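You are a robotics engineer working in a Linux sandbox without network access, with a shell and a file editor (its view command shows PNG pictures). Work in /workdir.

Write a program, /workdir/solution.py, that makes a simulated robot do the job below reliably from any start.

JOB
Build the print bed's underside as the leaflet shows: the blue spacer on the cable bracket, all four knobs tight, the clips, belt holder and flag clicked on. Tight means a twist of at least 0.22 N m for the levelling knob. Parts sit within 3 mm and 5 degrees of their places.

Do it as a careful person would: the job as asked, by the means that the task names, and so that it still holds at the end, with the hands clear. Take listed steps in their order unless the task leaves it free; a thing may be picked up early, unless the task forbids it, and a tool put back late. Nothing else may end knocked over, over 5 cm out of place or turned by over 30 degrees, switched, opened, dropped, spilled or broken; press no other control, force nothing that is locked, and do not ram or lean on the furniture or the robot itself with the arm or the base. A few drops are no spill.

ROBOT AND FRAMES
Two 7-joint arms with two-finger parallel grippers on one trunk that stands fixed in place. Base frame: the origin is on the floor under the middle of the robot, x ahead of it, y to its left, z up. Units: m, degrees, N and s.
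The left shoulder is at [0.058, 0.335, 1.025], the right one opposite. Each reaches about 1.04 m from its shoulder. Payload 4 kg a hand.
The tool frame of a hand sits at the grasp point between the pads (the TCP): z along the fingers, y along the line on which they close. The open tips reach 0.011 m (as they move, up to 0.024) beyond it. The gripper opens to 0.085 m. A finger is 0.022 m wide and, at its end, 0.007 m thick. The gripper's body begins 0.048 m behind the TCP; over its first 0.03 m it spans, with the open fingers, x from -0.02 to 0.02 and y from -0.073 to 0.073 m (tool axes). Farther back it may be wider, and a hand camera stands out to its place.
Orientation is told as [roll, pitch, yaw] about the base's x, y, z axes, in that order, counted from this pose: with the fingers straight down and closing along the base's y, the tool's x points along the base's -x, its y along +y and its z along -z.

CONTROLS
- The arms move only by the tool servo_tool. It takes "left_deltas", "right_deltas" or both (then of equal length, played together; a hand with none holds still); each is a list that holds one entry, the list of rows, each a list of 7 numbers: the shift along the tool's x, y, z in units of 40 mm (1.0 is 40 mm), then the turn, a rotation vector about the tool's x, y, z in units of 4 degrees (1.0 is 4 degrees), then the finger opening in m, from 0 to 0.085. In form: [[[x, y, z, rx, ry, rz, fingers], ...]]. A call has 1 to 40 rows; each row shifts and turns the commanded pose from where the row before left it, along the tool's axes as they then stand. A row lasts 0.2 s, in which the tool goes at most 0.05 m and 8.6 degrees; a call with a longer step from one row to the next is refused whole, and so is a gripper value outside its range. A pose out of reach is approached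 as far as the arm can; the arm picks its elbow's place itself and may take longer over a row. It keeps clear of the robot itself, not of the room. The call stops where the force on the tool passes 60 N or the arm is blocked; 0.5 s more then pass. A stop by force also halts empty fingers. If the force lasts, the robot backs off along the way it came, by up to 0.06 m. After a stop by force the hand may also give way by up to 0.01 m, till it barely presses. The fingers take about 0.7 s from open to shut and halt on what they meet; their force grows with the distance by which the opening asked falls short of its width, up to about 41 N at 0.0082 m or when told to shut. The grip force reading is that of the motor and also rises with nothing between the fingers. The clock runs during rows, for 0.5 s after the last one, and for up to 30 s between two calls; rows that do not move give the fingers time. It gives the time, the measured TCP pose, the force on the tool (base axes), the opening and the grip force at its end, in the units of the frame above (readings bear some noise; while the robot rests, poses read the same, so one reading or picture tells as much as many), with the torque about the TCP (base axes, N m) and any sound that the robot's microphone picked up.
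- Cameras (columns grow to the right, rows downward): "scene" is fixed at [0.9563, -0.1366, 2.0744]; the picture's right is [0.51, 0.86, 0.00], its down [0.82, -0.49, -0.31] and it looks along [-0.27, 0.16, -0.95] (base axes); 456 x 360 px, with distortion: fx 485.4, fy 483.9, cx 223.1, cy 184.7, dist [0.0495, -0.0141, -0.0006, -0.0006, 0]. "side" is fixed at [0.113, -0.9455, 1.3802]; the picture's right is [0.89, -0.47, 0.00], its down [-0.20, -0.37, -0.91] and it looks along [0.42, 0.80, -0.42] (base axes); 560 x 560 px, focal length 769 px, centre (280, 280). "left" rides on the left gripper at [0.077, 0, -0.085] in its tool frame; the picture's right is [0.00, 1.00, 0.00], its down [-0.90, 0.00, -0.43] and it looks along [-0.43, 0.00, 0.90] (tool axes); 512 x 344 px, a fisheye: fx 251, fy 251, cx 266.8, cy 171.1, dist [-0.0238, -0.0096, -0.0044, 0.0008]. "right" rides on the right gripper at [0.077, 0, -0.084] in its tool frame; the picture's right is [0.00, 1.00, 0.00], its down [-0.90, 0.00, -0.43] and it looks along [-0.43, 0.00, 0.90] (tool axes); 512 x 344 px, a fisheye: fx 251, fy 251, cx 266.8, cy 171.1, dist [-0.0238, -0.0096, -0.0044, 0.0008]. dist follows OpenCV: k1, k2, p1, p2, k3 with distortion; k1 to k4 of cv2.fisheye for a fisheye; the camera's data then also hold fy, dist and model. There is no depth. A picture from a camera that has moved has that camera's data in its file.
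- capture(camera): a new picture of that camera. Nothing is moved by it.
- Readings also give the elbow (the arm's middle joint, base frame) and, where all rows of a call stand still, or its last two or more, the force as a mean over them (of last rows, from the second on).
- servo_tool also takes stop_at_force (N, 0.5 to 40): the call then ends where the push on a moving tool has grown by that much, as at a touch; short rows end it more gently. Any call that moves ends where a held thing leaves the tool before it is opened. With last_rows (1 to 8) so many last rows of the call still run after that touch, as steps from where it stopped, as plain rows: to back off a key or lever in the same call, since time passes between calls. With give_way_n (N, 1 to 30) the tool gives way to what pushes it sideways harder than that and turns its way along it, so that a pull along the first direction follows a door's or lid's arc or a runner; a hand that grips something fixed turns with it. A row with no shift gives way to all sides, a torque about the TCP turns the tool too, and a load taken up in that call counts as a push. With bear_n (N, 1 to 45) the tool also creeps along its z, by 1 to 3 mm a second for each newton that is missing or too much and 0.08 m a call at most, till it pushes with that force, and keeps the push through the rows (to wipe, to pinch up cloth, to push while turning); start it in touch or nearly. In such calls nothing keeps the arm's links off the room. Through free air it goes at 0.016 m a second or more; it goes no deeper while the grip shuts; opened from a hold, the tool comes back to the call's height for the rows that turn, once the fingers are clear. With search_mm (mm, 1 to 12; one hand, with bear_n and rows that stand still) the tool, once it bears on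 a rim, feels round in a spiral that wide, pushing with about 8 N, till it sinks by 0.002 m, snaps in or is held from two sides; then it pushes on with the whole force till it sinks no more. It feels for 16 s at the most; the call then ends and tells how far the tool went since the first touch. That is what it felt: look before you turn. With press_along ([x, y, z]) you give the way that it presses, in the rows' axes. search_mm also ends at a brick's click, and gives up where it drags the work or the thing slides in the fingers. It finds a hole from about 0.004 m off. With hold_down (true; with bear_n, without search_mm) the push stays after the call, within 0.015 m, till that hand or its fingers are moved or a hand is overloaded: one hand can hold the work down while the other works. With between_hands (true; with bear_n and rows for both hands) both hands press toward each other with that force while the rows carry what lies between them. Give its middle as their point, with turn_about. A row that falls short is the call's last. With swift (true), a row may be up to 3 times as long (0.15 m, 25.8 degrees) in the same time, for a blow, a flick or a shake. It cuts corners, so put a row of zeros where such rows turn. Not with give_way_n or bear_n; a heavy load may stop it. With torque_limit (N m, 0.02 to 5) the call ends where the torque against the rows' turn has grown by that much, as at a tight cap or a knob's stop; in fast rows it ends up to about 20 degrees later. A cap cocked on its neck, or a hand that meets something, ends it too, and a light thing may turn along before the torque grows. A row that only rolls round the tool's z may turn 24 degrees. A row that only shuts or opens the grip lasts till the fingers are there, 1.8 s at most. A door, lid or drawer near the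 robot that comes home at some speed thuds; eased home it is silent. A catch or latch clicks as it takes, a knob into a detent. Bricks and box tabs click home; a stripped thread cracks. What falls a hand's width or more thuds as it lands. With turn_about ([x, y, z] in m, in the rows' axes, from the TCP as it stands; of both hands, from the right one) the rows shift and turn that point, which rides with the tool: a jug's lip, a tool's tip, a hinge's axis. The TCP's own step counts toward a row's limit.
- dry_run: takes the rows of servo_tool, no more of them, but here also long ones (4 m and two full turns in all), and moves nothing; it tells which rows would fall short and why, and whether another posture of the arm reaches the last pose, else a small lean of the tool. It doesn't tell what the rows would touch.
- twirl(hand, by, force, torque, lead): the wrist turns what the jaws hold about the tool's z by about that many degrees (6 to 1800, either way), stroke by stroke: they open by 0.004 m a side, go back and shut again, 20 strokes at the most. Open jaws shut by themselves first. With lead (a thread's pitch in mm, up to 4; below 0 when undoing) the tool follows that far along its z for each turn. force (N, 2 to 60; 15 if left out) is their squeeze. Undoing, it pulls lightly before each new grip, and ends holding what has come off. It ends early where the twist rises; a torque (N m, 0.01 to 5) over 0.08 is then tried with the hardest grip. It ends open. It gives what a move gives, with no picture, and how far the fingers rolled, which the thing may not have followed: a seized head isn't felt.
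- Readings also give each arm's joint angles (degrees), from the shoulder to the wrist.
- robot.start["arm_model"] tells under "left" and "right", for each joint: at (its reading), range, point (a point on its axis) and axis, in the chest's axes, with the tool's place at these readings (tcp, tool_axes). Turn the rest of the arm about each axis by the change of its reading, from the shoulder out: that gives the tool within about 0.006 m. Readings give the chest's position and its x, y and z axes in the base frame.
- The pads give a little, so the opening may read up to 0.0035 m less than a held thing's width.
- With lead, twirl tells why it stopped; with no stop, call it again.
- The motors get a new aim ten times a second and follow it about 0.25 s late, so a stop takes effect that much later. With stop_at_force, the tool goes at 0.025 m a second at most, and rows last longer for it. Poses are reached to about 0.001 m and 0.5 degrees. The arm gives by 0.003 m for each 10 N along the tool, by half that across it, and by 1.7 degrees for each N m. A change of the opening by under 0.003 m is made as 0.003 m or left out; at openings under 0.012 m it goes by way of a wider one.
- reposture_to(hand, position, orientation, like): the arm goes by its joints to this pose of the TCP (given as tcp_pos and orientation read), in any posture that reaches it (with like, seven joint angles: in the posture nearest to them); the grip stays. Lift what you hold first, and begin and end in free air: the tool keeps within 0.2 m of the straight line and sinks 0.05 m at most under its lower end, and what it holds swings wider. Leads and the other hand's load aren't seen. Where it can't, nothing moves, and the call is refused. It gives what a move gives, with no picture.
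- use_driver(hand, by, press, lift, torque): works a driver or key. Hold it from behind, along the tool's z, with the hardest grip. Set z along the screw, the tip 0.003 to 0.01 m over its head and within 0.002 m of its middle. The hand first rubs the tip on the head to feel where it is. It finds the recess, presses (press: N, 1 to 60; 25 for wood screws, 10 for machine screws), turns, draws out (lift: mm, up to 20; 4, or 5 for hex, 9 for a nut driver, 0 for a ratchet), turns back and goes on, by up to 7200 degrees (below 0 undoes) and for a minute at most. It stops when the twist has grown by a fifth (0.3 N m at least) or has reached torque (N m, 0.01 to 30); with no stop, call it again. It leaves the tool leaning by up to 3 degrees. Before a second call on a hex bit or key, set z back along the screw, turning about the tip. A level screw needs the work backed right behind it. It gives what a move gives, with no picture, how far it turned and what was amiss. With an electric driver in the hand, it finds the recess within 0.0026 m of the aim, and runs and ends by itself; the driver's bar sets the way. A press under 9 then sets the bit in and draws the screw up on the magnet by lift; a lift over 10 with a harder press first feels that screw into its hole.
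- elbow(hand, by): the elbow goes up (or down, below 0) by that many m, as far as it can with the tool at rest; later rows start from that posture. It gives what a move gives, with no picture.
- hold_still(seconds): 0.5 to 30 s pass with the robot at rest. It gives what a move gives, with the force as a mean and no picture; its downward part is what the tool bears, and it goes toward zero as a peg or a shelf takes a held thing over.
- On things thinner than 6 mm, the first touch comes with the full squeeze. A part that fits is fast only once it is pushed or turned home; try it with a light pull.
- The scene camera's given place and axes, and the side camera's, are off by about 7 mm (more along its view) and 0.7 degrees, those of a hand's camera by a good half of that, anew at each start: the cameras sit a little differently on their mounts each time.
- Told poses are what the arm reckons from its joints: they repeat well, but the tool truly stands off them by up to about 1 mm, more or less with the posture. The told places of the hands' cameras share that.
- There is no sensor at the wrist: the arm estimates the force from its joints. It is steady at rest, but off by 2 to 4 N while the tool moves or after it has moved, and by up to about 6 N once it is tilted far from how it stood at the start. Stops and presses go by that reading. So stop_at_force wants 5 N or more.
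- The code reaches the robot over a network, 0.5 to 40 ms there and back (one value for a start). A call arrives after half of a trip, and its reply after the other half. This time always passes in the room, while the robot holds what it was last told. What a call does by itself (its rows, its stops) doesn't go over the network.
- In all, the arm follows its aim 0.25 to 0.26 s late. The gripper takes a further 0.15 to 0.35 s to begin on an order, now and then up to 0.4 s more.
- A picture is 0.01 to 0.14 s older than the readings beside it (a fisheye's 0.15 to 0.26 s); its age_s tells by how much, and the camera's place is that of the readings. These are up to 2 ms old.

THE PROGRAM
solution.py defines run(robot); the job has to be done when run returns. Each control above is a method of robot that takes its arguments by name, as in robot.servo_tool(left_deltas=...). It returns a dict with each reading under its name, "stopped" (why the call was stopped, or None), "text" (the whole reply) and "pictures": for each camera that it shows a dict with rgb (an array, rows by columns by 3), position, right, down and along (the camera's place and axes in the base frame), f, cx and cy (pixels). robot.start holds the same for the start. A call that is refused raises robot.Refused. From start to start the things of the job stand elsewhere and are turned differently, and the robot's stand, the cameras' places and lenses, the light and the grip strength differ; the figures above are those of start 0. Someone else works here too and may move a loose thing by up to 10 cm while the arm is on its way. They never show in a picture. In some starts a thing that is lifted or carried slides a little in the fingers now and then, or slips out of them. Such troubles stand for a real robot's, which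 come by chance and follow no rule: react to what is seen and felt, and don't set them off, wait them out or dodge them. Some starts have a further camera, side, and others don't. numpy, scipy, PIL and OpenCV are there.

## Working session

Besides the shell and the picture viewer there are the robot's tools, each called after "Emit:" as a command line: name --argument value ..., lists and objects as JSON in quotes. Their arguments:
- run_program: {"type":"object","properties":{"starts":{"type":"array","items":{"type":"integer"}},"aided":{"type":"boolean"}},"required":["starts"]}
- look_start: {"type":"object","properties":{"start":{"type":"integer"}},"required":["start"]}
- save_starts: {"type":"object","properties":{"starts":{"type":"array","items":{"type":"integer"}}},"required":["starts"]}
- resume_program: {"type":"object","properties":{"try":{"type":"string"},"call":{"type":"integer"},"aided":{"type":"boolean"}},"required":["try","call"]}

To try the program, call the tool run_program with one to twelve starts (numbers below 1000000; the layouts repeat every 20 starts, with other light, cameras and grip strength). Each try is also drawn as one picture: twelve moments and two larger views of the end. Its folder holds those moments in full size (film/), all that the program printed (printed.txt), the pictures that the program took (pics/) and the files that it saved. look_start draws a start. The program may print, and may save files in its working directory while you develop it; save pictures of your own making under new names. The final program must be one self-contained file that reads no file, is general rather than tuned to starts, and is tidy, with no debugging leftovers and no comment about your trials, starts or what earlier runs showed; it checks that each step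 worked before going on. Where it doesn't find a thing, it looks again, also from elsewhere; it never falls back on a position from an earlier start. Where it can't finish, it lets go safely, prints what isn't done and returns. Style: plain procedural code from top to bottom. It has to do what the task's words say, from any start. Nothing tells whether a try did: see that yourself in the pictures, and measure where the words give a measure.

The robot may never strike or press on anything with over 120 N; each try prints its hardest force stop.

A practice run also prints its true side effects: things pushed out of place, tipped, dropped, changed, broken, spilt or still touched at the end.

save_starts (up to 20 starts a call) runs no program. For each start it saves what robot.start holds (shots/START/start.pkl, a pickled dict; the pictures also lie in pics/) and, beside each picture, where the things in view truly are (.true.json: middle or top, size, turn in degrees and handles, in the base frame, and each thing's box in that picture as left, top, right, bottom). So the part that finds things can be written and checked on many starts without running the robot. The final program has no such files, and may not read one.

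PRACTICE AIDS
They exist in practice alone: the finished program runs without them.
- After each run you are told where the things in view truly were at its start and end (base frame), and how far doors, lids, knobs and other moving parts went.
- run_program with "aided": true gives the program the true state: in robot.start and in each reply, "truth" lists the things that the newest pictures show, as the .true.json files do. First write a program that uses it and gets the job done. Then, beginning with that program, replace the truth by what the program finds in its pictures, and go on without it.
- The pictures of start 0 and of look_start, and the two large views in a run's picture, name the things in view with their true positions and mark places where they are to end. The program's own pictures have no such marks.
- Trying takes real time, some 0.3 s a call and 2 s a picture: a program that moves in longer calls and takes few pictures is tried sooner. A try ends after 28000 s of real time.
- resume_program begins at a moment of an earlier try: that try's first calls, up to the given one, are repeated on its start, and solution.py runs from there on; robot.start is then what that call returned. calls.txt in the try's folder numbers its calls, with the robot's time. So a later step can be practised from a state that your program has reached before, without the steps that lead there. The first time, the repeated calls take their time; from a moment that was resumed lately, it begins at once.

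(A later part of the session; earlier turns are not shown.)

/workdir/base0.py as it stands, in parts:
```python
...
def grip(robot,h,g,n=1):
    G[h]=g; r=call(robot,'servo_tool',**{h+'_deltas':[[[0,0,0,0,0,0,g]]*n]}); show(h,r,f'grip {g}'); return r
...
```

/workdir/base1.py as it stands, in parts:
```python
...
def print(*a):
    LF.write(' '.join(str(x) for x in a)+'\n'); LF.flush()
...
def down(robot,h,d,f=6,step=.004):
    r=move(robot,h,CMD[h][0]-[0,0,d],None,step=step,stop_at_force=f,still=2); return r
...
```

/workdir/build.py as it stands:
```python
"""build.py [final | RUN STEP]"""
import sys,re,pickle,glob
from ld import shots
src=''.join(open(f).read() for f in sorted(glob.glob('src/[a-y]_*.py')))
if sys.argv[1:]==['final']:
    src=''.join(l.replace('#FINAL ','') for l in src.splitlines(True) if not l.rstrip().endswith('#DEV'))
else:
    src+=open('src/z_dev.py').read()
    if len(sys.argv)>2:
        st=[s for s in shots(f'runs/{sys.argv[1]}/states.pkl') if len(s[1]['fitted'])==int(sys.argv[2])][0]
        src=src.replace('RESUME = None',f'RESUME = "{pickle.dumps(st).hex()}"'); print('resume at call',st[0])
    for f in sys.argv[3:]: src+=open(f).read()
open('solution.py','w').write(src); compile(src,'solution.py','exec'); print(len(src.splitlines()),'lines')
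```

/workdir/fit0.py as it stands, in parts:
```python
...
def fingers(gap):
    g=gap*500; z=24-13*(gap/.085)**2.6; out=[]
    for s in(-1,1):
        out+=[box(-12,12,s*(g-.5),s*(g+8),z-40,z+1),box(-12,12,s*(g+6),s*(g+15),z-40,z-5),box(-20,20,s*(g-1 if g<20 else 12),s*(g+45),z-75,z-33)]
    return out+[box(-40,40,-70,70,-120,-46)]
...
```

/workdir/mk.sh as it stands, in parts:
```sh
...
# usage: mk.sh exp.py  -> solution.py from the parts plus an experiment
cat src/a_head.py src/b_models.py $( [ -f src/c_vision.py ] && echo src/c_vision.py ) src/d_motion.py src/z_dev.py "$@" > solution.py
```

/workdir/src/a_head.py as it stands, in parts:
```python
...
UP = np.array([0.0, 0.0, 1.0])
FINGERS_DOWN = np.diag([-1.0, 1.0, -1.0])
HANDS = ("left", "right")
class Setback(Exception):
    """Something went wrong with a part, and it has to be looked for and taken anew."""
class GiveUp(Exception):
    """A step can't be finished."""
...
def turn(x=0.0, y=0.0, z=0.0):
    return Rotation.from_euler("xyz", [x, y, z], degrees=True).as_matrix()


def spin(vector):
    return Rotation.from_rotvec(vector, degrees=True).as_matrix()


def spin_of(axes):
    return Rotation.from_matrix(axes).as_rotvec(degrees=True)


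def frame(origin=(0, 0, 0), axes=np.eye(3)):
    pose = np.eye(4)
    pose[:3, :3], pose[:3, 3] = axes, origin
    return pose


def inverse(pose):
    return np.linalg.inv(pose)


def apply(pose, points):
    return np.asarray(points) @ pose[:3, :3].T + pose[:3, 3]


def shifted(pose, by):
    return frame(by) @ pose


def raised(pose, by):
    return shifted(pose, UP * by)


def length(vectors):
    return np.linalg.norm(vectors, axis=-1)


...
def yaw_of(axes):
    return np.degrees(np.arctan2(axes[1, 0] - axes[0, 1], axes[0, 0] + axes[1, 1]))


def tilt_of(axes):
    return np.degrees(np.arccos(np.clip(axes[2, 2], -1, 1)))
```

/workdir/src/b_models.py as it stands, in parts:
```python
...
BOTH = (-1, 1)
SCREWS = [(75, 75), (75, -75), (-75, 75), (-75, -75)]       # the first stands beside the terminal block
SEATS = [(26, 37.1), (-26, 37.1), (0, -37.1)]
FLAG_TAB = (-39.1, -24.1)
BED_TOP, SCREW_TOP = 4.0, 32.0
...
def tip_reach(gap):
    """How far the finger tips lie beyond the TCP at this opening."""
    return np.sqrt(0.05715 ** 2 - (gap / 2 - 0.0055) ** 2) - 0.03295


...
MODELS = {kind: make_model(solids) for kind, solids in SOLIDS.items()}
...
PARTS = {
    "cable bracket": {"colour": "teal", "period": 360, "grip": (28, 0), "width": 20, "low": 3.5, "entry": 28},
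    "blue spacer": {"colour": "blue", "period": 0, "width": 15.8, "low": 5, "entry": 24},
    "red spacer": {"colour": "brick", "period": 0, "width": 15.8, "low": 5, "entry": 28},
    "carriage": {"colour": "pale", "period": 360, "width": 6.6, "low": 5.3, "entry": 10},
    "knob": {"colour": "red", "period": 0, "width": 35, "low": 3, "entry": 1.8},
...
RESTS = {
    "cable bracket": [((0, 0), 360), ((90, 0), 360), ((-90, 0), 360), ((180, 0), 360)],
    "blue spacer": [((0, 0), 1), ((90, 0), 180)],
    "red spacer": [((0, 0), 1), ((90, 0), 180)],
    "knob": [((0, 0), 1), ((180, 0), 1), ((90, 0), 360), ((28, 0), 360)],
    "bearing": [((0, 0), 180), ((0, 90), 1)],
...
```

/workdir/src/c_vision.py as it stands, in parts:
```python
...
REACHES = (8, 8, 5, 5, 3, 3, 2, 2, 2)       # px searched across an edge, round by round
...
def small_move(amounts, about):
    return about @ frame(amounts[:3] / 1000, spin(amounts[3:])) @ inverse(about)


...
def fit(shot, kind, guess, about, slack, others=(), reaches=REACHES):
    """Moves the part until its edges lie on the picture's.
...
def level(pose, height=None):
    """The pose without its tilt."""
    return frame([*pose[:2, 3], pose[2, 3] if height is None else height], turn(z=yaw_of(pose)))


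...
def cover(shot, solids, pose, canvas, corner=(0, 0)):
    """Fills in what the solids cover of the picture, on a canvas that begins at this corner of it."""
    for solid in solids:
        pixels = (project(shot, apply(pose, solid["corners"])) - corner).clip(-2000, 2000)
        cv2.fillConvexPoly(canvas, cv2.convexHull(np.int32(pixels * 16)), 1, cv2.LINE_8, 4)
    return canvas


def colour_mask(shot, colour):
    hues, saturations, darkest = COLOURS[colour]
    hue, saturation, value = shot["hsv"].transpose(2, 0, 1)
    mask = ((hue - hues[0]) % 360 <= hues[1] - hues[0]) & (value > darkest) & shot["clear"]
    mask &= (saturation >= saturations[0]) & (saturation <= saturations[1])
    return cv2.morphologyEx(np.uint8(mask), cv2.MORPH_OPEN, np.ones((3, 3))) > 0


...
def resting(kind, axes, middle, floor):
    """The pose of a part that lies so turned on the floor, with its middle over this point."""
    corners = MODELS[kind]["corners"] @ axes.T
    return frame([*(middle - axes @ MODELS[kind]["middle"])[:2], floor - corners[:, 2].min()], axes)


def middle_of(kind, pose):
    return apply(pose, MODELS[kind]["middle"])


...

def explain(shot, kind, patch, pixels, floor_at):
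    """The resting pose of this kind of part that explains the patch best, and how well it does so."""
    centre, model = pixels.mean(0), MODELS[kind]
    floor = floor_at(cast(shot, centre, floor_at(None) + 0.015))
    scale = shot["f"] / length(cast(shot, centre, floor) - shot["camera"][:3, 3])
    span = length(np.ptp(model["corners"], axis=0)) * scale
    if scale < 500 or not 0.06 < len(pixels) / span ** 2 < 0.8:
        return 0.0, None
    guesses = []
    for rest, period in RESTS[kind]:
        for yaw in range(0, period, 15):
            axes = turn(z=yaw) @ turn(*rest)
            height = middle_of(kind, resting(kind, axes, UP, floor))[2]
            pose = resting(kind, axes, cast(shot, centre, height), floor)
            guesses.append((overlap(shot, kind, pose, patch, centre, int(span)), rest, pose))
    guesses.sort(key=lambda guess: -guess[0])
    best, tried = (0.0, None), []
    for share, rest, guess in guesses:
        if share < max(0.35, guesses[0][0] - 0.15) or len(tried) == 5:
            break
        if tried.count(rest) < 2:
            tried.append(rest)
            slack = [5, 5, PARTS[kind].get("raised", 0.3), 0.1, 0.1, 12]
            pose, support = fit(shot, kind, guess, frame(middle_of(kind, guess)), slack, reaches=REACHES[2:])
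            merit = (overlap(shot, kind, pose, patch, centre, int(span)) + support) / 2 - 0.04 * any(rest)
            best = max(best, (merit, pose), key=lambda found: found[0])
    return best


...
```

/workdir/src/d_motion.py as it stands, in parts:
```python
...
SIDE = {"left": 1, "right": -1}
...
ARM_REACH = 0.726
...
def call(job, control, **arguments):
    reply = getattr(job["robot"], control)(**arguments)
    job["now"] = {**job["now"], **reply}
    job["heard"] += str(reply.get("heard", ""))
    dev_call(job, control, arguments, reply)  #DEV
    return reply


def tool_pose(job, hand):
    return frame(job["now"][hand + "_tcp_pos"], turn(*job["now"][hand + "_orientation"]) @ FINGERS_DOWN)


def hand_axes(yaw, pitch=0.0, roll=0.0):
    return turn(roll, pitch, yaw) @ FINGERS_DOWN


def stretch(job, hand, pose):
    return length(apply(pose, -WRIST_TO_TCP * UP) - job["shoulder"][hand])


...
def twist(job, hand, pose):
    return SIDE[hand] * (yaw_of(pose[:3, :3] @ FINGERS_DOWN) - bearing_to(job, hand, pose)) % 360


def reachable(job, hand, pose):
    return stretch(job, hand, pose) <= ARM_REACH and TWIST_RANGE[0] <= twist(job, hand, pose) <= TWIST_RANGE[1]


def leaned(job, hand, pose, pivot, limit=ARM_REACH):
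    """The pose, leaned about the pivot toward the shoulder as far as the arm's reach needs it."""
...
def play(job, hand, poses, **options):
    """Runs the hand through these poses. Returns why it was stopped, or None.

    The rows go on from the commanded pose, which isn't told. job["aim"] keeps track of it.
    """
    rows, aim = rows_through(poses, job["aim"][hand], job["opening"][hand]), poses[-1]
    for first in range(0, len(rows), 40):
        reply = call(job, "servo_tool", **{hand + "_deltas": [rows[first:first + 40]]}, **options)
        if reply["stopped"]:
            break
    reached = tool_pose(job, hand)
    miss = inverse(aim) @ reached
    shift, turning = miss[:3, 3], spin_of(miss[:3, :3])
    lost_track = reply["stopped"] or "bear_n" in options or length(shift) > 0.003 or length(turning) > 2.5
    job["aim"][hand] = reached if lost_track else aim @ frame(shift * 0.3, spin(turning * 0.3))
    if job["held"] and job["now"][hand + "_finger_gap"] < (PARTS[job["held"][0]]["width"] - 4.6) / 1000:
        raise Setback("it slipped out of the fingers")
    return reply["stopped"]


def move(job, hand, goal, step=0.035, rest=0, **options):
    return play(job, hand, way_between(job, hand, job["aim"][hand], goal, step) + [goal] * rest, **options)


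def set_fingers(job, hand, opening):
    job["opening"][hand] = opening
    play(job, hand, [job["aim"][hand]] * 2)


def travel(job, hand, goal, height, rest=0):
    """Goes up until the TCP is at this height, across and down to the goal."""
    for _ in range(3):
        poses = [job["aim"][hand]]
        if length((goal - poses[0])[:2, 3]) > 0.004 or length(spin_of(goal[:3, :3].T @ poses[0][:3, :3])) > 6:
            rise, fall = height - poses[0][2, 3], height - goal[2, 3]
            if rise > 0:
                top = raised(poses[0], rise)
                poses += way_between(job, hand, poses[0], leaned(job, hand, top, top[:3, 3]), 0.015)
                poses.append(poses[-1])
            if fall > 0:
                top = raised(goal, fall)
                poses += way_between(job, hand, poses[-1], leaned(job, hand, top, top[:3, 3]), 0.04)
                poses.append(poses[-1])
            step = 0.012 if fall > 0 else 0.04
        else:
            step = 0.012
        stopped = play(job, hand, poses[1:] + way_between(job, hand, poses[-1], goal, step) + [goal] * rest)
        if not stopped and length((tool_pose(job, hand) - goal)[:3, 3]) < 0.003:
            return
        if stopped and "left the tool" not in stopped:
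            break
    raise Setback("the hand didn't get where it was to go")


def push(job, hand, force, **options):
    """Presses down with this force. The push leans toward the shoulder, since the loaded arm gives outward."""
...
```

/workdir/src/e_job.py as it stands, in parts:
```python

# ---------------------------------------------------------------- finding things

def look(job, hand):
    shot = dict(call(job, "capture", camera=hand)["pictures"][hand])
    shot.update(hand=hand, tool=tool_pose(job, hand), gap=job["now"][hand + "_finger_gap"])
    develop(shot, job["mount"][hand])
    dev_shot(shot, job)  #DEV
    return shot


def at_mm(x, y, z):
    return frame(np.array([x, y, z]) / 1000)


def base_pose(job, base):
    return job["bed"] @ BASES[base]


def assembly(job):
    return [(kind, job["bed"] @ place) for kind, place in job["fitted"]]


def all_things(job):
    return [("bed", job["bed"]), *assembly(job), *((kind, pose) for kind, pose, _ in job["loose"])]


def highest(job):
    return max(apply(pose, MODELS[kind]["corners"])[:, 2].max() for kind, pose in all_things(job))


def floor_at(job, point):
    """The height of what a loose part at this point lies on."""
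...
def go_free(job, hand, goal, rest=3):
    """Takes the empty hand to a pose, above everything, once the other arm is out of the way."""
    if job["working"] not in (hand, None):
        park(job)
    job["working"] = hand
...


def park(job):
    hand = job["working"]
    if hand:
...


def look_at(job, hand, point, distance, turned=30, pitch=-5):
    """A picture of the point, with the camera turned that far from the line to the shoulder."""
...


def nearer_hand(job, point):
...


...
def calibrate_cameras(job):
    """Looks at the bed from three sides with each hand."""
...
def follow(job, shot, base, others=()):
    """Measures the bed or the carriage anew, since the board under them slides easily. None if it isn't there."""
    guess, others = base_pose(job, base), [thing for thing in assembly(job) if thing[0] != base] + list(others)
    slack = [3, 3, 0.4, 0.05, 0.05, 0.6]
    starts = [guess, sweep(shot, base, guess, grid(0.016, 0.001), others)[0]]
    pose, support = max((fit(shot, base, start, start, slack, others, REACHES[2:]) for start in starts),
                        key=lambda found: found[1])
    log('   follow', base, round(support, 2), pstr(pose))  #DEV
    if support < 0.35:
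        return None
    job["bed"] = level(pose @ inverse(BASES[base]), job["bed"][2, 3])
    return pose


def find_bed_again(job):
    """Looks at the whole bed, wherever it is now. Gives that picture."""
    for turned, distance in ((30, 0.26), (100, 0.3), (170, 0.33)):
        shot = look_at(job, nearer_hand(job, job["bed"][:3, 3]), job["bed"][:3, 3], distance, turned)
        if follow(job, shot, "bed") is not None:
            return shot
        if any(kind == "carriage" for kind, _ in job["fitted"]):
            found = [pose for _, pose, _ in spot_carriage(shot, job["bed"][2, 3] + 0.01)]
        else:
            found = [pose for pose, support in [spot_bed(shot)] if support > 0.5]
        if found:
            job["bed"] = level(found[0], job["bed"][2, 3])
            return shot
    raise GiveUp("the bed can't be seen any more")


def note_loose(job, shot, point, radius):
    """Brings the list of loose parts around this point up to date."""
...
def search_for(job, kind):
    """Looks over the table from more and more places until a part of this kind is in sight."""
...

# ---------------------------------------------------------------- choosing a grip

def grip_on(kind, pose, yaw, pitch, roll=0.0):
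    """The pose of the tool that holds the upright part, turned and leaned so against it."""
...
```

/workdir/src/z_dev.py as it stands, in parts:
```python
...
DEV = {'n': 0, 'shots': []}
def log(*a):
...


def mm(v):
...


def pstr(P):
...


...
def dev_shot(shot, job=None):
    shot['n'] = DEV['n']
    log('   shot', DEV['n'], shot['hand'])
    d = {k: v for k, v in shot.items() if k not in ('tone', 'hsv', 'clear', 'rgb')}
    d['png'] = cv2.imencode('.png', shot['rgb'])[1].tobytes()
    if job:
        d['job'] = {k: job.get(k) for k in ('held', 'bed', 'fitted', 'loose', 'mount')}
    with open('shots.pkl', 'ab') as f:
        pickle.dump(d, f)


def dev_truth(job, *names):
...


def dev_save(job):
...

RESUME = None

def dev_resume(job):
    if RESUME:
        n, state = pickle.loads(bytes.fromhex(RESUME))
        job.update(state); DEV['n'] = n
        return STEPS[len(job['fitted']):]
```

View /workdir/tmp/a.png

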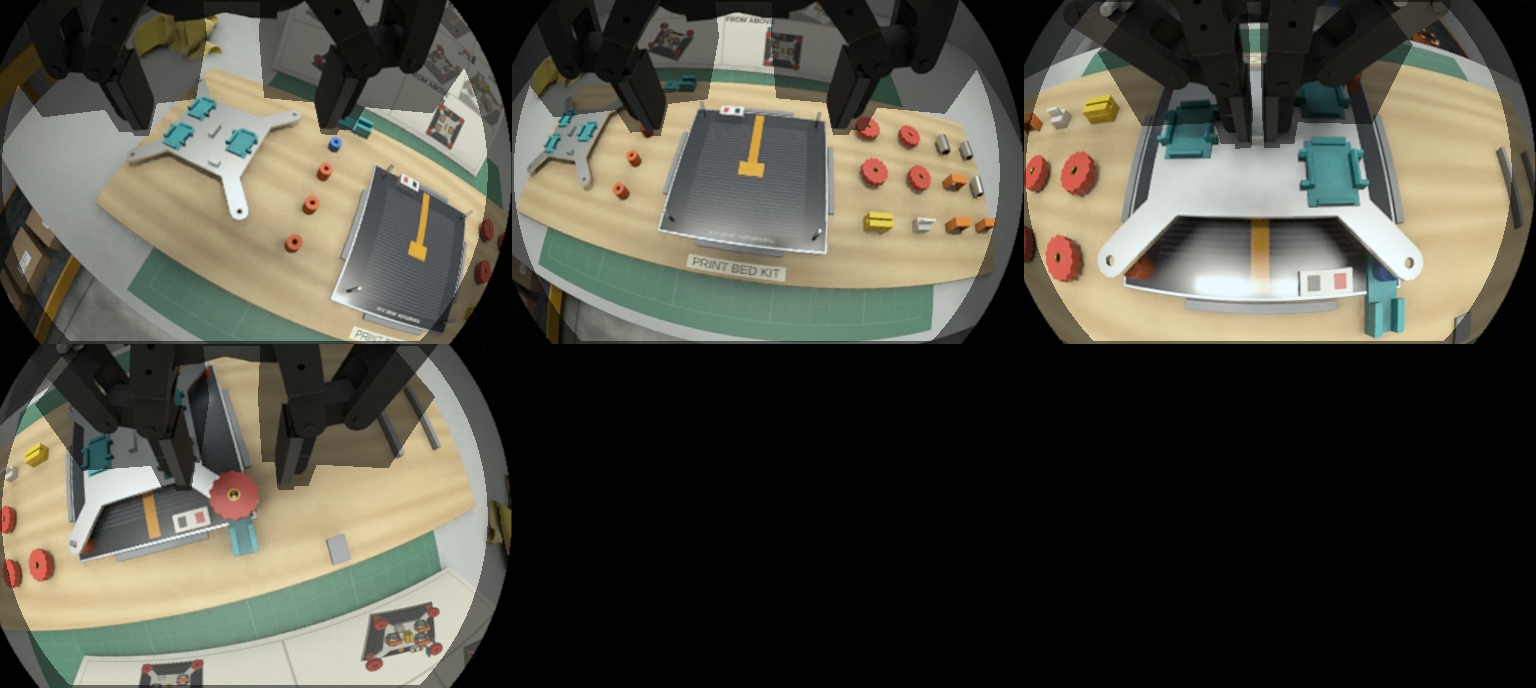

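View /workdir/runs/014_start1/film.png

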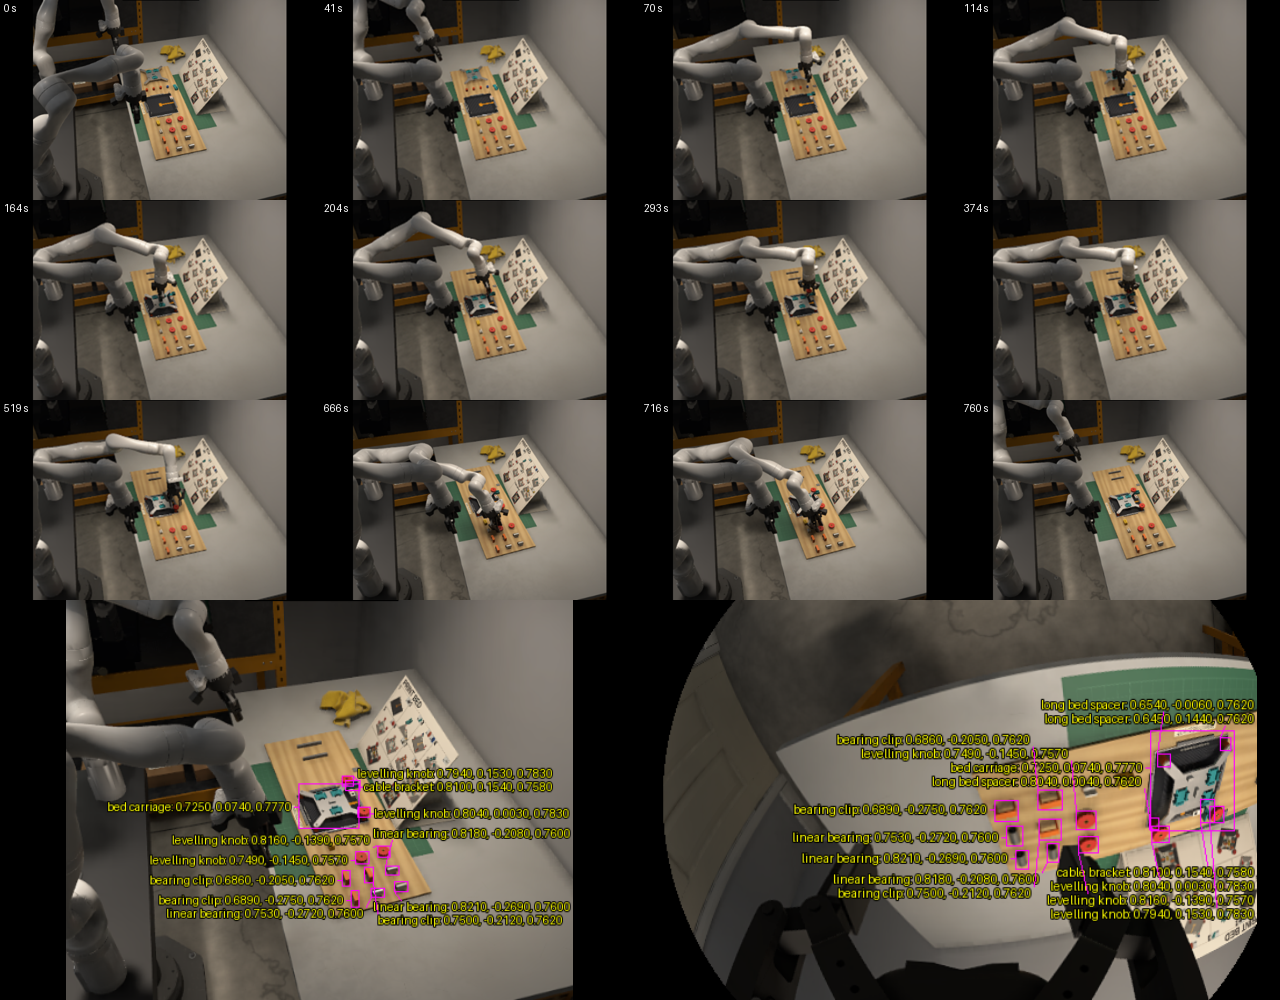

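```bash
cd /workdir && cp src/e_job.py tmp/e_job_v1.py && python - <<'E'
s=open('src/e_job.py').read()
def cut(a,b):
    return s[s.index(a):s.index(b)]
find=cut('\n\n# ---------------------------------------------------------------- finding things','\n\n# ---------------------------------------------------------------- choosing a grip')
find=find.replace("if support < 0.35:\n        return None","if support < 0.45:\n        return None")
find=find.replace('''def find_bed_again(job):
    """Looks at the whole bed, wherever it is now. Gives that picture."""''','''def find_bed_again(job):
    """Looks at the whole bed, wherever it is now."""''').replace('''        if follow(job, shot, "bed") is not None:
            return shot
''','''        if follow(job, shot, "bed") is not None:
            return
''').replace('''            job["bed"] = level(found[0], job["bed"][2, 3])
            return shot
''','''            job["bed"] = level(found[0], job["bed"][2, 3])
            return
''')
find+='''

def forget(job, point):
    job["loose"] = [thing for thing in job["loose"] if length(middle_of(*thing[:2]) - point) > 0.014]


def find_again(job, shot, kind, pose):
    """Measures a loose part anew from close by. None if it isn't there any more."""
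    job["last seen"] = middle_of(kind, pose)
    found = [thing for thing in note_loose(job, shot, job["last seen"], 0.09)
             if thing[0] == kind and thing[2] > 0.5 and length(middle_of(*thing[:2]) - job["last seen"]) < 0.014]
    if not found:
        return forget(job, job["last seen"])
    return max(found, key=lambda thing: thing[2])[1]


def find_in_place(job, shot, kind, base, place):
    """How the part stands against its place, if the picture shows it there or a little above. Otherwise None."""
    pose = follow(job, shot, base, [(kind, base_pose(job, base) @ place)])
    if pose is None:
        raise Setback("the bed isn't where it was")
    expected, best = pose @ place, (0.3, None)
    others = [thing for thing in assembly(job) if thing[0] != kind or length((thing[1] - expected)[:3, 3]) > 0.003]
    for lift in np.arange(0, 0.009, 0.002):
        start = raised(expected, lift)
        found, support = fit(shot, kind, start, start, [0.5, 0.5, 0.7, 0.5, 0.5, 3], others, REACHES[2:])
        log('     lift', mm(lift), round(support, 2), round(coloured_share(shot, kind, found), 2), pstr(inverse(expected) @ found))  #DEV
        if coloured_share(shot, kind, found) > 0.45:
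            best = max(best, (support - 20 * lift, inverse(expected) @ found), key=lambda option: option[0])
    log('   check', kind, round(best[0], 2), best[1] is not None and pstr(best[1]))  #DEV
    return best[1]
'''
open('src/e_find.py','w').write(find)
E
rm src/e_job.py
cat > src/f_grip.py <<'E'


# ---------------------------------------------------------------- choosing a grip

def grip_on(kind, pose, yaw, pitch, roll=0.0):
    """The pose of the tool that holds the upright part, turned and leaned so against it."""
    part, axes = PARTS[kind], hand_axes(yaw, pitch, roll)
    tips = np.r_[part.get("grip", (0, 0)), part["low"] + 11 * abs(np.sin(np.radians(pitch)))] / 1000
    return pose @ frame(tips - axes[:, 2] * tip_reach(part["width"] / 1000), axes)


def grip_yaws(kind):
    return np.arange(0, 360, 180 if PARTS[kind]["period"] else 15) + PARTS[kind].get("across", 0)


def hand_outline(opening):
    """Points on the fingers, their links, the gripper's body and its camera, in the tool's frame."""
    half, tip = opening * 500, tip_reach(opening) * 1000
    points = [(x, side * (half + out * thick), tip - back) for x in (-11, -5.5, 0, 5.5, 11) for out in (0, 0.5, 1)
              for back, thick in ((0, 7.5), (8, 11), (16, 15), (32, 17)) for side in BOTH]
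    points += [(x, side * (half + out), tip - 40) for x in (-18, 0, 18) for out in (0, 15, 30) for side in BOTH]
    points += [(x, y, z) for y in (-24, -8, 8, 24) for x, z in ((-20, -48), (-38, -80), (60, -70), (80, -75), (98, -85))]
    return np.array(points) / 1000


def clearance(tool, opening, things):
    """How far the hand stays from these things."""
    points, least = apply(tool, hand_outline(opening)), 0.02
    for kind, pose in things:
        corners, local = MODELS[kind]["corners"], apply(inverse(pose), points)
        local = local[((local > corners.min(0) - least) & (local < corners.max(0) + least)).all(1)]
        for solid in MODELS[kind]["solids"] if len(local) else ():
            least = min(least, (local @ solid["normals"].T - solid["offsets"]).max(1).min())
    return least


def crowding(tool, opening, things):
    return max(0.0, 0.004 - clearance(tool, opening, things)) * 8000


def neighbours(job, kind, pose):
    return [thing for thing in all_things(job) if length(middle_of(*thing) - middle_of(kind, pose)) > 0.004]


def plan_grip(job, kind, pose, goal, hands=HANDS):
    """Picks the hand and the grip that reach both the part and its place with the least lean and the most room."""
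    part, things, best = PARTS[kind], neighbours(job, kind, pose), {"cost": np.inf}
    width, pose = part["width"] / 1000, level(pose)
    leans = product(range(-16, 37, 4), (0, -5, 5, -10, 10, -15, 15) if kind == "cable bracket" else (0,))
    options = [(abs(pitch) * (1.8 if pitch < 0 else 1) + 2 * abs(roll) + 6 * (hand != job["working"]), hand, pitch, roll)
               for pitch, roll in leans for hand in hands]
    for cost, hand, pitch, roll in sorted(options):
        if cost > best["cost"]:
            break
        now, higher = twist(job, hand, job["aim"][hand]), width * abs(np.sin(np.radians(roll)))
        takes = {yaw: raised(grip_on(kind, pose, yaw, pitch, roll), higher) for yaw in grip_yaws(kind)}
        takes = {yaw: tool for yaw, tool in takes.items() if reachable(job, hand, raised(tool, 0.015))}
        puts = {yaw: raised(grip_on(kind, goal, yaw, pitch), higher) for yaw in grip_yaws(kind)}
        puts = {yaw: tool for yaw, tool in puts.items()
                if reachable(job, hand, raised(tool, part["entry"] / 1000 + HOVER))}
        if not takes or len(puts) < (7 if kind == "knob" else 1):
            continue
        best_twist = 160 + 110 * SIDE[hand] if kind == "knob" else 180      # a knob then has a long first stroke
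        take_cost = {yaw: crowding(tool, width + OPEN_BY, things) for yaw, tool in takes.items()}
        put_cost = {yaw: crowding(tool, width + RELEASE_BY, things) + 0.03 * abs(twist(job, hand, tool) - best_twist)
                    for yaw, tool in puts.items()}
        twists = {yaw: twist(job, hand, tool) for yaw, tool in puts.items()}
        for take, tool in takes.items():
            taking = twist(job, hand, tool)
            for put in puts if part["period"] < 360 else {take} & set(puts):
                total = cost + take_cost[take] + put_cost[put] + 0.01 * (abs(taking - now) + abs(taking - twists[put]))
                if total < best["cost"]:
                    best = {"cost": total, "hand": hand, "pose": pose, "width": width, "take": tool, "pitch": pitch,
                            "crowding": take_cost[take], "held": inverse(puts[put]) @ goal}
    return best


def same_looks(kind, pose):
    """The poses in which a lying part looks just as it does in this one."""
    _, period = max(RESTS[kind], key=lambda rest: turn(*rest[0])[2] @ pose[2, :3])
    middle = middle_of(kind, pose)
    return [frame(middle, turn(z=yaw)) @ frame(-middle) @ pose for yaw in range(0, 360, max(period, 30))]


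def low_grip(kind, pose, axes, ups):
    """The deepest grip round the part's middle that keeps the fingers off the floor, whichever of these ways is up."""
    corners = apply(pose, MODELS[kind]["corners"])
    width, tips = np.ptp(corners @ axes[:, 1]), middle_of(kind, pose) + 0.007 * axes[:, 2]
    for up in ups:
        tips = tips + up * max(0.0, (corners @ up).min() + 0.002 + 0.011 * abs(axes[:, 0] @ up) - tips @ up)
    return frame(tips - axes[:, 2] * tip_reach(width), axes), width


def plan_shift(job, kind, pose):
    """Picks a grip in which a part that has tipped over can be turned up, by a right angle at the most.

    Where there is none, or where the part stands upright but awkwardly, it picks one to move the part as it lies.
    """
    things, tilt, best = neighbours(job, kind, pose), tilt_of(pose), {"cost": np.inf}
    options = []
    for lying in same_looks(kind, pose):
        sides = [lying[:3, k] for k in np.argsort(-np.ptp(MODELS[kind]["corners"], axis=0)) if abs(lying[2, k]) < 0.1]
        options += [(lying, side, 0) for side in sides]
        if tilt > 10:
            options.append((lying, np.cross(lying[:3, 2], UP) if tilt < 150 else sides[0], min(tilt, 90)))
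    for (lying, side, angle), hand, sense, pitch in product(options, HANDS, BOTH, range(-30, 61, 10)):
        cost = 45 * (angle == 0) + 0.3 * abs(pitch - 15) + 6 * (hand != job["working"])
        if cost > best["cost"] or not -30 <= pitch + sense * angle <= 60:
            continue
        turning = spin(side / length(side) * angle)
        axes = hand_axes(np.degrees(np.arctan2(-sense * side[0], sense * side[1])), pitch)
        take, width = low_grip(kind, lying, axes, [UP, turning.T @ UP])
        if reachable(job, hand, raised(take, 0.015)):
            cost += crowding(take, width + OPEN_BY, things)
            if cost < best["cost"]:
                best = {"cost": cost, "hand": hand, "pose": lying, "width": width, "take": take,
                        "held": inverse(take) @ lying, "turned": turning @ lying[:3, :3]}
    return best


def plan_set_down(job, hand, axes):
    """Picks a free spot and a yaw at which to set the held part down, lying so. Gives the part's pose there."""
    (kind, held), things, best = job["held"], all_things(job), (np.inf, None)
    marks = np.vstack([apply(pose, MODELS[other]["points"]) for other, pose in things])[:, :2]
    heading = axes[:, 2] if 10 < tilt_of(axes) < 150 else axes @ turn(z=PARTS[kind].get("across", 0))[:, 0]
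    for spot, yaw in product(job["free spots"], range(0, 360, 20)):
        pose = resting(kind, turn(z=yaw) @ axes, spot, job["bed"][2, 3])
        tool, inward = pose @ inverse(held), (job["shoulder"][hand] - spot)[:2]
        cost = 1500 * max(0.0, 0.05 - length(marks - spot[:2]).min()) + 20 * length(spot - job["aim"][hand][:3, 3])
        cost += 100 * max(0.0, length(inward) - 0.66) + 10 * (1 - (turn(z=yaw) @ heading)[:2] @ inward / length(inward))
        if cost < best[0] and reachable(job, hand, raised(tool, 0.015)):
            best = min(best, (cost + crowding(tool, job["width"] + RELEASE_BY, things), pose), key=lambda o: o[0])
    if best[1] is None:
        raise GiveUp(f"there is no room to set the {kind} down")
    return best[1]


# ---------------------------------------------------------------- taking a part

def take(job, kind, plan):
    """Grips the part and notes how it sits in the hand."""
    hand, width = plan["hand"], plan["width"]
    job["opening"][hand], job["last seen"] = width + OPEN_BY, middle_of(kind, plan["pose"])
    above = raised(plan["take"], 0.028)
    above = leaned(job, hand, above, above[:3, 3], ARM_REACH + 0.003)
    if job["working"] == hand and length((above - job["aim"][hand])[:2, 3]) < 0.02:
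        travel(job, hand, above, job["aim"][hand][2, 3])
    else:
        go_free(job, hand, above, 0)
    for _ in range(2):
        if not move(job, hand, plan["take"], 0.005, 1, stop_at_force=10):
            break
    forget(job, job["last seen"])
    if length((tool_pose(job, hand) - plan["take"])[:3, 3]) > 0.0025:
        raise Setback("the fingers met something on the way down")
    set_fingers(job, hand, 0.0)
    if not -0.0042 < job["now"][hand + "_finger_gap"] - width < 0.0025:
        raise Setback("the fingers didn't get hold of it")
    miss = plan["take"][:3, :3].T @ (tool_pose(job, hand) - plan["take"])[:3, 3] * [1, 0, 1]
    job["held"], job["width"] = (kind, shifted(plan["held"], -miss)), width
    if kind not in ("bearing", "carriage") and abs(floor_at(job, job["last seen"]) - job["bed"][2, 3]) < 0.001:
        job["free spots"].append(job["last seen"])


def carry(job, hand, goal, rest=3):
    """Takes the held part over everything else."""
    kind, held = job["held"]
    corners = apply(held, MODELS[kind]["corners"])
    below = max(-(corners @ pose[2, :3]).min() for pose in (job["aim"][hand], goal))
    travel(job, hand, goal, highest(job) + 0.009 + below, rest)


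def let_go(job, hand):
    job["held"] = None
    set_fingers(job, hand, min(0.085, job["now"][hand + "_finger_gap"] + RELEASE_BY + 0.002))


def set_down(job, hand, axes):
    """Sets the held part down on the board, lying so."""
    kind, held = job["held"]
    pose = job["taken from"] if kind == "carriage" else plan_set_down(job, hand, axes)
    log('  set down', pstr(pose))  #DEV
    carry(job, hand, raised(pose @ inverse(held), 0.014), 0)
    for _ in range(2):
        move(job, hand, raised(pose @ inverse(held), -0.001), 0.004, stop_at_force=8)
        if height_over(job, hand, pose @ inverse(held)) < 0.003:
            break
    let_go(job, hand)
    job["loose"].append((kind, pose, 0.7))


def shift_part(job, kind, pose):
    """Turns up a part that has tipped over, or moves it to where it can be taken."""
    pose = find_again(job, look_at(job, nearer_hand(job, pose[:3, 3]), middle_of(kind, pose), 0.18), kind, pose)
    if pose is not None:
        plan = plan_shift(job, kind, pose)
        if "hand" not in plan:
            raise GiveUp(f"the {kind} lies out of reach")
        log('  plan shift', plan["hand"], 'cost', round(plan["cost"], 1), pstr(pose), 'take', pstr(plan["take"]))  #DEV
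        take(job, kind, plan)
        set_down(job, plan["hand"], plan["turned"])


def fetch(job, kind, goal):
    """Finds a part of this kind, measures it from just above and takes it. Gives the plan of the grip."""
    moved = 0
    for _ in range(12):
        poses = search_for(job, kind)
        plans = [plan_grip(job, kind, pose, goal) for pose in poses if tilt_of(pose) < 10]
        plan = min(plans, key=lambda plan: plan["cost"], default={})
        if kind in RESTS and ("hand" not in plan or plan["crowding"] > 32 and not moved):
            shift_part(job, kind, plan.get("pose", poses[0]))
            moved += 1
            continue
        if "hand" not in plan:
            raise GiveUp(f"the {kind} lies out of reach")
        hand, above = plan["hand"], raised(plan["take"], 0.1 if kind == "carriage" else 0.055)
        job["opening"][hand] = 0.085 if kind == "carriage" else plan["width"] + OPEN_BY
        go_free(job, hand, leaned(job, hand, above, above[:3, 3]))
        pose = find_again(job, look(job, hand), kind, plan["pose"])
        plan = plan_grip(job, kind, pose, goal, [hand]) if pose is not None and tilt_of(pose) < 10 else {}
        if "hand" in plan:
            log('  plan', hand, 'pitch', plan["pitch"], 'cost', round(plan["cost"], 1), 'take', pstr(plan["take"]))  #DEV
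            job["taken from"] = pose
            take(job, kind, plan)
            return plan
    raise GiveUp(f"the {kind} can't be taken")
E
cat > src/g_fit.py <<'E'


# ---------------------------------------------------------------- putting a part in its place

def measure_held(job, shot):
    """Measures how the part sits in the fingers. If it shows far from where it was taken, it has slid down."""
    kind, held = job["held"]
    guess, tool = shot["tool"] @ held, shot["tool"]
    about = frame(apply(tool, UP * 0.018), turn(z=yaw_of(tool[:3, :3] @ FINGERS_DOWN)))
    pose, support = fit(shot, kind, guess, about, [0.6, 0.4, 0.15, 0.2, 0.4, 0.4], reaches=REACHES[2:])
    change = inverse(about) @ pose @ inverse(guess) @ about
    log('   held', round(support, 2), pstr(change))  #DEV
    if support > 0.35 and abs(change[0, 3]) < 0.0013 and tilt_of(change) < 1.5:
        pose = small_move(np.r_[change[:3, 3] * 1000, spin_of(change[:3, :3])] * 0.55, about) @ guess
    else:
        best = 0.28
        for tip, drop in product((0, -8, 8, -16, 16), (0, 3, 6, 9)):
            start = small_move(np.array([0, 0, -drop, 0, tip, 0.0]), about) @ guess
            other, support = fit(shot, kind, start, about, [0.3, 0.4, 2, 0.3, 2, 0.4], reaches=REACHES[2:])
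            if support - 0.006 * abs(tip) > best:
                pose, best = other, support - 0.006 * abs(tip)
        log('   held slid', round(best, 2), pstr(inverse(about) @ pose @ inverse(guess) @ about))  #DEV
        if best == 0.28:
            raise Setback("it doesn't sit in the fingers as it should")
    job["held"] = (kind, inverse(tool) @ pose)


def line_up(job, hand, base, place):
    """Brings the held part over its place and looks. Gives the pose of the tool with which the part is home."""
    kind = job["held"][0]
    height = PARTS[kind]["entry"] / 1000 + HOVER
    home = base_pose(job, base) @ place @ inverse(job["held"][1])
    for _ in range(3):
        carry(job, hand, leaned(job, hand, raised(home, height), home[:3, 3], ARM_REACH + 0.006))
        shot = look(job, hand)
        measure_held(job, shot)
        pose = follow(job, shot, base, [(kind, shot["tool"] @ job["held"][1])])
        if pose is None:
            raise Setback("the bed isn't where it was")
        before, home = home, pose @ place @ inverse(job["held"][1])
        if stretch(job, hand, raised(home, height)) > ARM_REACH + 0.008:
            raise Setback("the hand doesn't reach its place with this grip")
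        if length((home - before)[:3, 3]) < 0.004:
            break
    return home


def height_over(job, hand, home):
    return (tool_pose(job, hand) - home)[2, 3]


def feel_in(job, hand, home):
    """Lowers the held part into its place, feeling round for it if it meets a rim. Tells whether it is in."""
    entry = PARTS[job["held"][0]]["entry"] / 1000
    deep = min(entry / 2, 0.008)
    move(job, hand, raised(home, entry + 0.0025), 0.003, 1)
    aim = shifted(home, -0.5 * (tool_pose(job, hand) - home)[:3, 3] * [1, 1, 0])
    move(job, hand, raised(aim, entry + 0.001), 0.003)
    for force in (7, 11):
        move(job, hand, raised(aim, -0.002), 0.004, stop_at_force=force)
        log('   down', force, 'off', mm((tool_pose(job, hand) - home)[:3, 3]), 'entry', mm(entry))  #DEV
        if height_over(job, hand, home) < min(entry / 4, 0.002):
            return True
    if height_over(job, hand, home) > deep / 2:
        push(job, hand, 9, search_mm=2.5)
        log('   searched off', mm((tool_pose(job, hand) - home)[:3, 3]))  #DEV
    return height_over(job, hand, home) < deep and length((tool_pose(job, hand) - home)[:2, 3]) < 0.005


def insert(job, hand, base, place):
    """Gets the held part into its place."""
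    for _ in range(3):
        home = line_up(job, hand, base, place)
        if feel_in(job, hand, home):
            return
        kind, held = job["held"]
        early = height_over(job, hand, home) - PARTS[kind]["entry"] / 1000
        if 0.001 < early < 0.008:
            job["held"] = (kind, shifted(held, -early * home[2, :3]))
        move(job, hand, raised(job["aim"][hand], max(HOVER - early, HOVER)), 0.008)
    raise Setback("it doesn't go into its place")


def snapped(job):
    return "snap" in job["heard"] or "click" in job["heard"]


def click_home(job, hand):
    """Presses harder and harder until the snap is heard."""
    for force in (16, 24, 32, 40, 45):
        if not snapped(job):
            push(job, hand, force)
    move(job, hand, raised(job["aim"][hand], 0.003), 0.002)
    return snapped(job)


# ---------------------------------------------------------------- tightening a knob

def plan_stroke(job, hand, knob, pitches):
    """The lean and the first and last yaw of a long clockwise stroke that the arm can make round the knob."""
    x, y, _ = knob[:3, 3] - job["shoulder"][hand]
    yaws = np.sort(np.degrees(np.arctan2(y, x)) + SIDE[hand] * np.arange(40, 281, 4))[::-1]
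    strokes = []
    for pitch in pitches:
        run = []
        for yaw in yaws:
            run = run + [yaw] if reachable(job, hand, grip_on("knob", knob, yaw, pitch)) else []
            if run:
                first = run[max(0, len(run) - 56)]
                strokes.append((first - yaw - 3 * abs(pitch), pitch, first, yaw))
    if not strokes:
        raise Setback("the hand doesn't reach round the knob")
    return max(strokes)[1:]


def arc(knob, start, end, step):
    """The grips round the knob from one yaw and pitch to another."""
    span = length(np.subtract(end, start))
    count = int(span / (8.4 if start[1] or end[1] else step)) + 1
    return [grip_on("knob", knob, yaw, pitch) for yaw, pitch in np.linspace(start, end, count + 1)[1:]]


def yaw_after(job, hand, last):
    return last + (yaw_of(tool_pose(job, hand)[:3, :3] @ FINGERS_DOWN) - last + 60) % 360 - 60


def turn_stroke(job, hand, knob, pitch, last):
    """Turns the gripped knob clockwise, to the stroke's end or until it is tight. Tells whether it is.

    After a stop by torque the reading is useless, so the twist is then read off short plain steps.
    """
    stopped, high = None, 0
    for _ in range(40):
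        yaw = yaw_after(job, hand, last)
        if yaw - last < 3:
            break
        stepping = stopped or job["now"][hand + "_torque"][2] > SNUG
        if stepping:
            stopped = play(job, hand, arc(knob, (yaw, pitch), (max(last, yaw - 7), pitch), 4))
        else:
            stopped = play(job, hand, arc(knob, (yaw, pitch), (last, pitch), 12), torque_limit=0.35)
        if "crack" in job["heard"]:
            raise GiveUp("a knob's thread has stripped")
        if job["now"][hand + "_finger_gap"] < 0.03:
            raise Setback("the fingers slipped off it")
        torque = job["now"][hand + "_torque"][2]
        high = high + 1 if torque > TIGHT else 0
        if high == 3 or high == 2 and torque > TIGHT + 0.2 or torque > TIGHT + 0.35:
            return True
    return False


def screw_down(job, hand, pitch):
    """Turns the gripped knob, which sits on its screw, stroke by stroke. Tells whether it has come tight."""
    knob = frame((tool_pose(job, hand) @ job["held"][1])[:3, 3])
    seat = job["bed"][2, 3] + KNOB_DOWN / 1000
    last, turned, job["held"] = plan_stroke(job, hand, knob, [pitch])[2], 0.0, None
    while turned < 3400:
        first = yaw_after(job, hand, last)
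        tight = turn_stroke(job, hand, raised(knob, -0.0015 * (turned < 300)), pitch, last)
        end = (yaw_after(job, hand, last), pitch)
        turned += first - end[0]
        set_fingers(job, hand, 0.035 + RELEASE_BY)
        if tight:
            log('   tight after', round(turned))  #DEV
            return True
        knob = level(knob, max(seat, knob[2, 3] - (first - end[0]) / 360 * THREAD_PITCH))
        pitch, first, last = plan_stroke(job, hand, knob, range(0, 33, 4))
        play(job, hand, arc(knob, end, end, 23) + arc(knob, end, (first, pitch), 23))
        set_fingers(job, hand, 0.0)
        if not 0.03 < job["now"][hand + "_finger_gap"] < 0.038:
            raise Setback("the knob isn't on its screw")
    return False


# ---------------------------------------------------------------- the job

def sits_right(kind, off):
    return (off is not None and length(off[:3, 3]) < 0.0022
            and (abs(yaw_of(off)) < 3 or not PARTS[kind]["period"]))


def inspect(job, kind, base, place):
    """Looks at a part's place. Gives how the part stands against it, or None if it isn't there."""
    for turned in (30, 120):
        point = middle_of(kind, base_pose(job, base) @ place)
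        shot = look_at(job, nearer_hand(job, point), point, 0.19, turned)
        if follow(job, shot, base) is None:
            find_bed_again(job)
        else:
            off = find_in_place(job, shot, kind, base, place)
            if off is not None:
                return off
    return None


def take_in_place(job, kind, goal, off):
    """Grips a part that is on its place but not home, and brings it there. Gives the plan of the grip."""
    pose = goal @ level(off)
    plan = plan_grip(job, kind, pose, pose)
    if "hand" not in plan:
        raise GiveUp(f"the {kind} is out of reach")
    plan["held"] = inverse(plan["take"]) @ pose
    take(job, kind, plan)
    if kind != "knob":
        move(job, plan["hand"], goal @ inverse(job["held"][1]), 0.002, stop_at_force=10)
    return plan


def fit_part(job, kind, base, place, off):
    """Puts a part in its place and makes it fast. Gives how it then stands against its place."""
    if off is None:
        rest = place @ at_mm(0, 0, KNOB_ON_TIP - KNOB_DOWN) if kind == "knob" else place
        plan = fetch(job, kind, base_pose(job, base) @ rest)
        job["heard"], job["fast"] = "", False
        insert(job, plan["hand"], base, rest)
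    else:
        plan = take_in_place(job, kind, base_pose(job, base) @ place, off)
    hand, job["last seen"] = plan["hand"], (base_pose(job, base) @ place)[:3, 3]
    if kind == "knob":
        job["fast"] = screw_down(job, hand, plan["pitch"])
    else:
        job["fast"] = not PARTS[kind].get("clicks") or click_home(job, hand)
        log('   home off', mm((tool_pose(job, hand) @ job["held"][1] - base_pose(job, base) @ place)[:3, 3]), job["heard"])  #DEV
        let_go(job, hand)
    above = raised(job["aim"][hand], 0.09 if kind == "carriage" else 0.05)
    move(job, hand, leaned(job, hand, above, above[:3, 3]), 0.012, 3)
    return find_in_place(job, look(job, hand), kind, base, place)


def back_off(job):
    """After a setback: frees the working hand, without dropping what it still holds."""
    hand = job["working"]
    if hand is None:
        return
    if job["held"] and job["now"][hand + "_finger_gap"] > 0.002:
        kind, held = job["held"]
        axes = (tool_pose(job, hand) @ held)[:3, :3]
        rest = max((turn(*rest) for rest, _ in RESTS.get(kind, [((0, 0), 0)])), key=lambda rest: rest[2] @ axes[2])
        try:
            set_down(job, hand, turn(z=yaw_of(axes @ rest.T)) @ rest)
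        except (Setback, GiveUp) as trouble:
            print(f"{kind}: {trouble}")
    if job["held"]:
        job["last seen"] = tool_pose(job, hand)[:3, 3] * [1, 1, 0] + UP * job["bed"][2, 3]
    if job["opening"][hand] == 0:
        let_go(job, hand)
    job["held"] = None


def do_step(job, kind, base, place):
    """Fits one part, and tries again until it is seen to sit right and has been felt or heard to be fast."""
    job["last seen"], job["fast"] = None, not PARTS[kind].get("clicks") and kind != "knob"
    for attempt in range(8):
        try:
            off = inspect(job, kind, base, place) if attempt else None
            if not (job["fast"] and sits_right(kind, off)):
                off = fit_part(job, kind, base, place, off)
            if not (job["fast"] and sits_right(kind, off)):
                raise Setback("it isn't home")
            job["fitted"].append((kind, BASES[base] @ place))
            return
        except Setback as trouble:
            print(f"{kind}: {trouble}; trying again")
            log('  SETBACK', trouble)  #DEV
            back_off(job)
            dev_truth(job, kind)  #DEV
    raise GiveUp(f"the {kind} couldn't be fitted")


HOVER = 0.005                       # a held part is measured this far above where it can first touch
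OPEN_BY, RELEASE_BY = 0.018, 0.009  # how much wider than a part the fingers are to take it and to let it go
CARRIAGE_HEIGHT, KNOB_ON_TIP, KNOB_DOWN = 22.0, 31.0, 26.0
THREAD_PITCH = 0.0007
SNUG, TIGHT = 0.3, 0.43             # N m as read, which can be 0.2 more than the knob's twist
BASES = {"bed": np.eye(4), "carriage": at_mm(0, 0, CARRIAGE_HEIGHT)}
STEPS = [
    ("cable bracket", "bed", at_mm(*SCREWS[0], 0)),
    ("blue spacer", "bed", at_mm(*SCREWS[0], 8)),
    *[("red spacer", "bed", at_mm(*screw, BED_TOP)) for screw in SCREWS[1:]],
    ("carriage", "bed", BASES["carriage"]),
    *[("knob", "bed", at_mm(*screw, KNOB_DOWN)) for screw in SCREWS],
    *[("bearing", "carriage", at_mm(*seat, 5.5)) for seat in SEATS],
    *[("clip", "carriage", at_mm(*seat, 4)) for seat in SEATS],
    ("belt holder", "carriage", at_mm(0, 0, 4)),
    ("flag", "carriage", at_mm(*FLAG_TAB, 4)),
]


def run(robot):
    start = robot.start
    job = {"robot": robot, "now": start, "heard": "", "working": None, "held": None, "last seen": None,
           "bed": None, "fitted": [], "loose": [], "free spots": [], "mount": dict.fromkeys(HANDS, np.eye(4)),
           "opening": dict.fromkeys(HANDS, 0.085),
           "shoulder": {hand: np.add(start["arm_model"][hand]["point"][1], start["chest position"]) for hand in HANDS}}
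    job["aim"] = {hand: tool_pose(job, hand) for hand in HANDS}
    try:
        for kind, base, place in dev_steps(job):  #DEV
            log('STEP', len(job["fitted"]), kind, 'call', DEV['n'], 't', job["now"]["time_s"]); dev_save(job)  #DEV
            do_step(job, kind, base, place)  #DEV
        #FINAL calibrate_cameras(job)
        #FINAL for kind, base, place in STEPS:
        #FINAL     do_step(job, kind, base, place)
    except (GiveUp, Setback) as trouble:
        print("Stopped:", trouble)
        log('GAVE UP', trouble)  #DEV
        back_off(job)
    park(job)
    left = [kind for kind, _, _ in STEPS[len(job["fitted"]):]]
    print("Not fitted: " + ", ".join(left) if left else "All parts are fitted.")
E
python - <<'E'
p='src/d_motion.py'; s=open(p).read()
s=s.replace('''(PARTS[job["held"][0]]["width"] - 4.6) / 1000:''','''job["width"] - 0.0046:''')
s=s.replace('''    reply = getattr(job["robot"], control)(**arguments)
''','''    try:
        reply = getattr(job["robot"], control)(**arguments)
    except job["robot"].Refused as refusal:
        raise Setback(f"the robot refused: {refusal}")
''')
s=s.replace('''    for _ in range(3):
        poses = [job["aim"][hand]]''','''    pace = 0.026 if job["held"] else 0.04
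    for _ in range(3):
        poses = [job["aim"][hand]]''').replace("top[:3, 3]), 0.04)","top[:3, 3]), pace)").replace("step = 0.012 if fall > 0 else 0.04","step = 0.012 if fall > 0 else pace")
open(p,'w').write(s)
p='src/c_vision.py'; s=open(p).read()
s=s.replace('''def explain(shot''','''def coloured_share(shot, kind, pose):
    """How much of the part's outline has the part's colour in the picture."""
    drawn = (cover(shot, MODELS[kind]["solids"], pose, np.zeros(shot["clear"].shape, np.uint8)) > 0) & shot["clear"]
    return (drawn & colour_mask(shot, PARTS[kind]["colour"])).sum() / max(drawn.sum(), 50)


def explain(shot''')
open(p,'w').write(s)
p='src/z_dev.py'; s=open(p).read()
s=s[:s.index('def dev_resume')]+'''def dev_order(job):
    pass


def dev_steps(job):
    if RESUME:
        n, state = pickle.loads(bytes.fromhex(RESUME))
        job.update(state); DEV['n'] = n
    else:
        calibrate_cameras(job)
    dev_order(job)
    return STEPS[len(job['fitted']):]
'''
s=s.replace("('held', 'bed', 'fitted', 'loose', 'mount')}","('held', 'bed', 'fitted', 'loose', 'mount', 'shoulder')}").replace("d['job'] = {k: job.get(k)","d['job'] = {k: job.get(k)")
open(p,'w').write(s)
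E
cat > o1.py <<'E'


def dev_order(job):
    k = int(abs(job["mount"]["left"][0, 3]) * 1e7) % 4
    STEPS[:] = STEPS[:6] + STEPS[10:] + [STEPS[6 + k]]
E
sed -i 's/    if len(sys.argv)>2:/    if len(sys.argv)>2 and sys.argv[1]!="-":/' build.py; python build.py - - o1.py
```

```text
1537 lines
```

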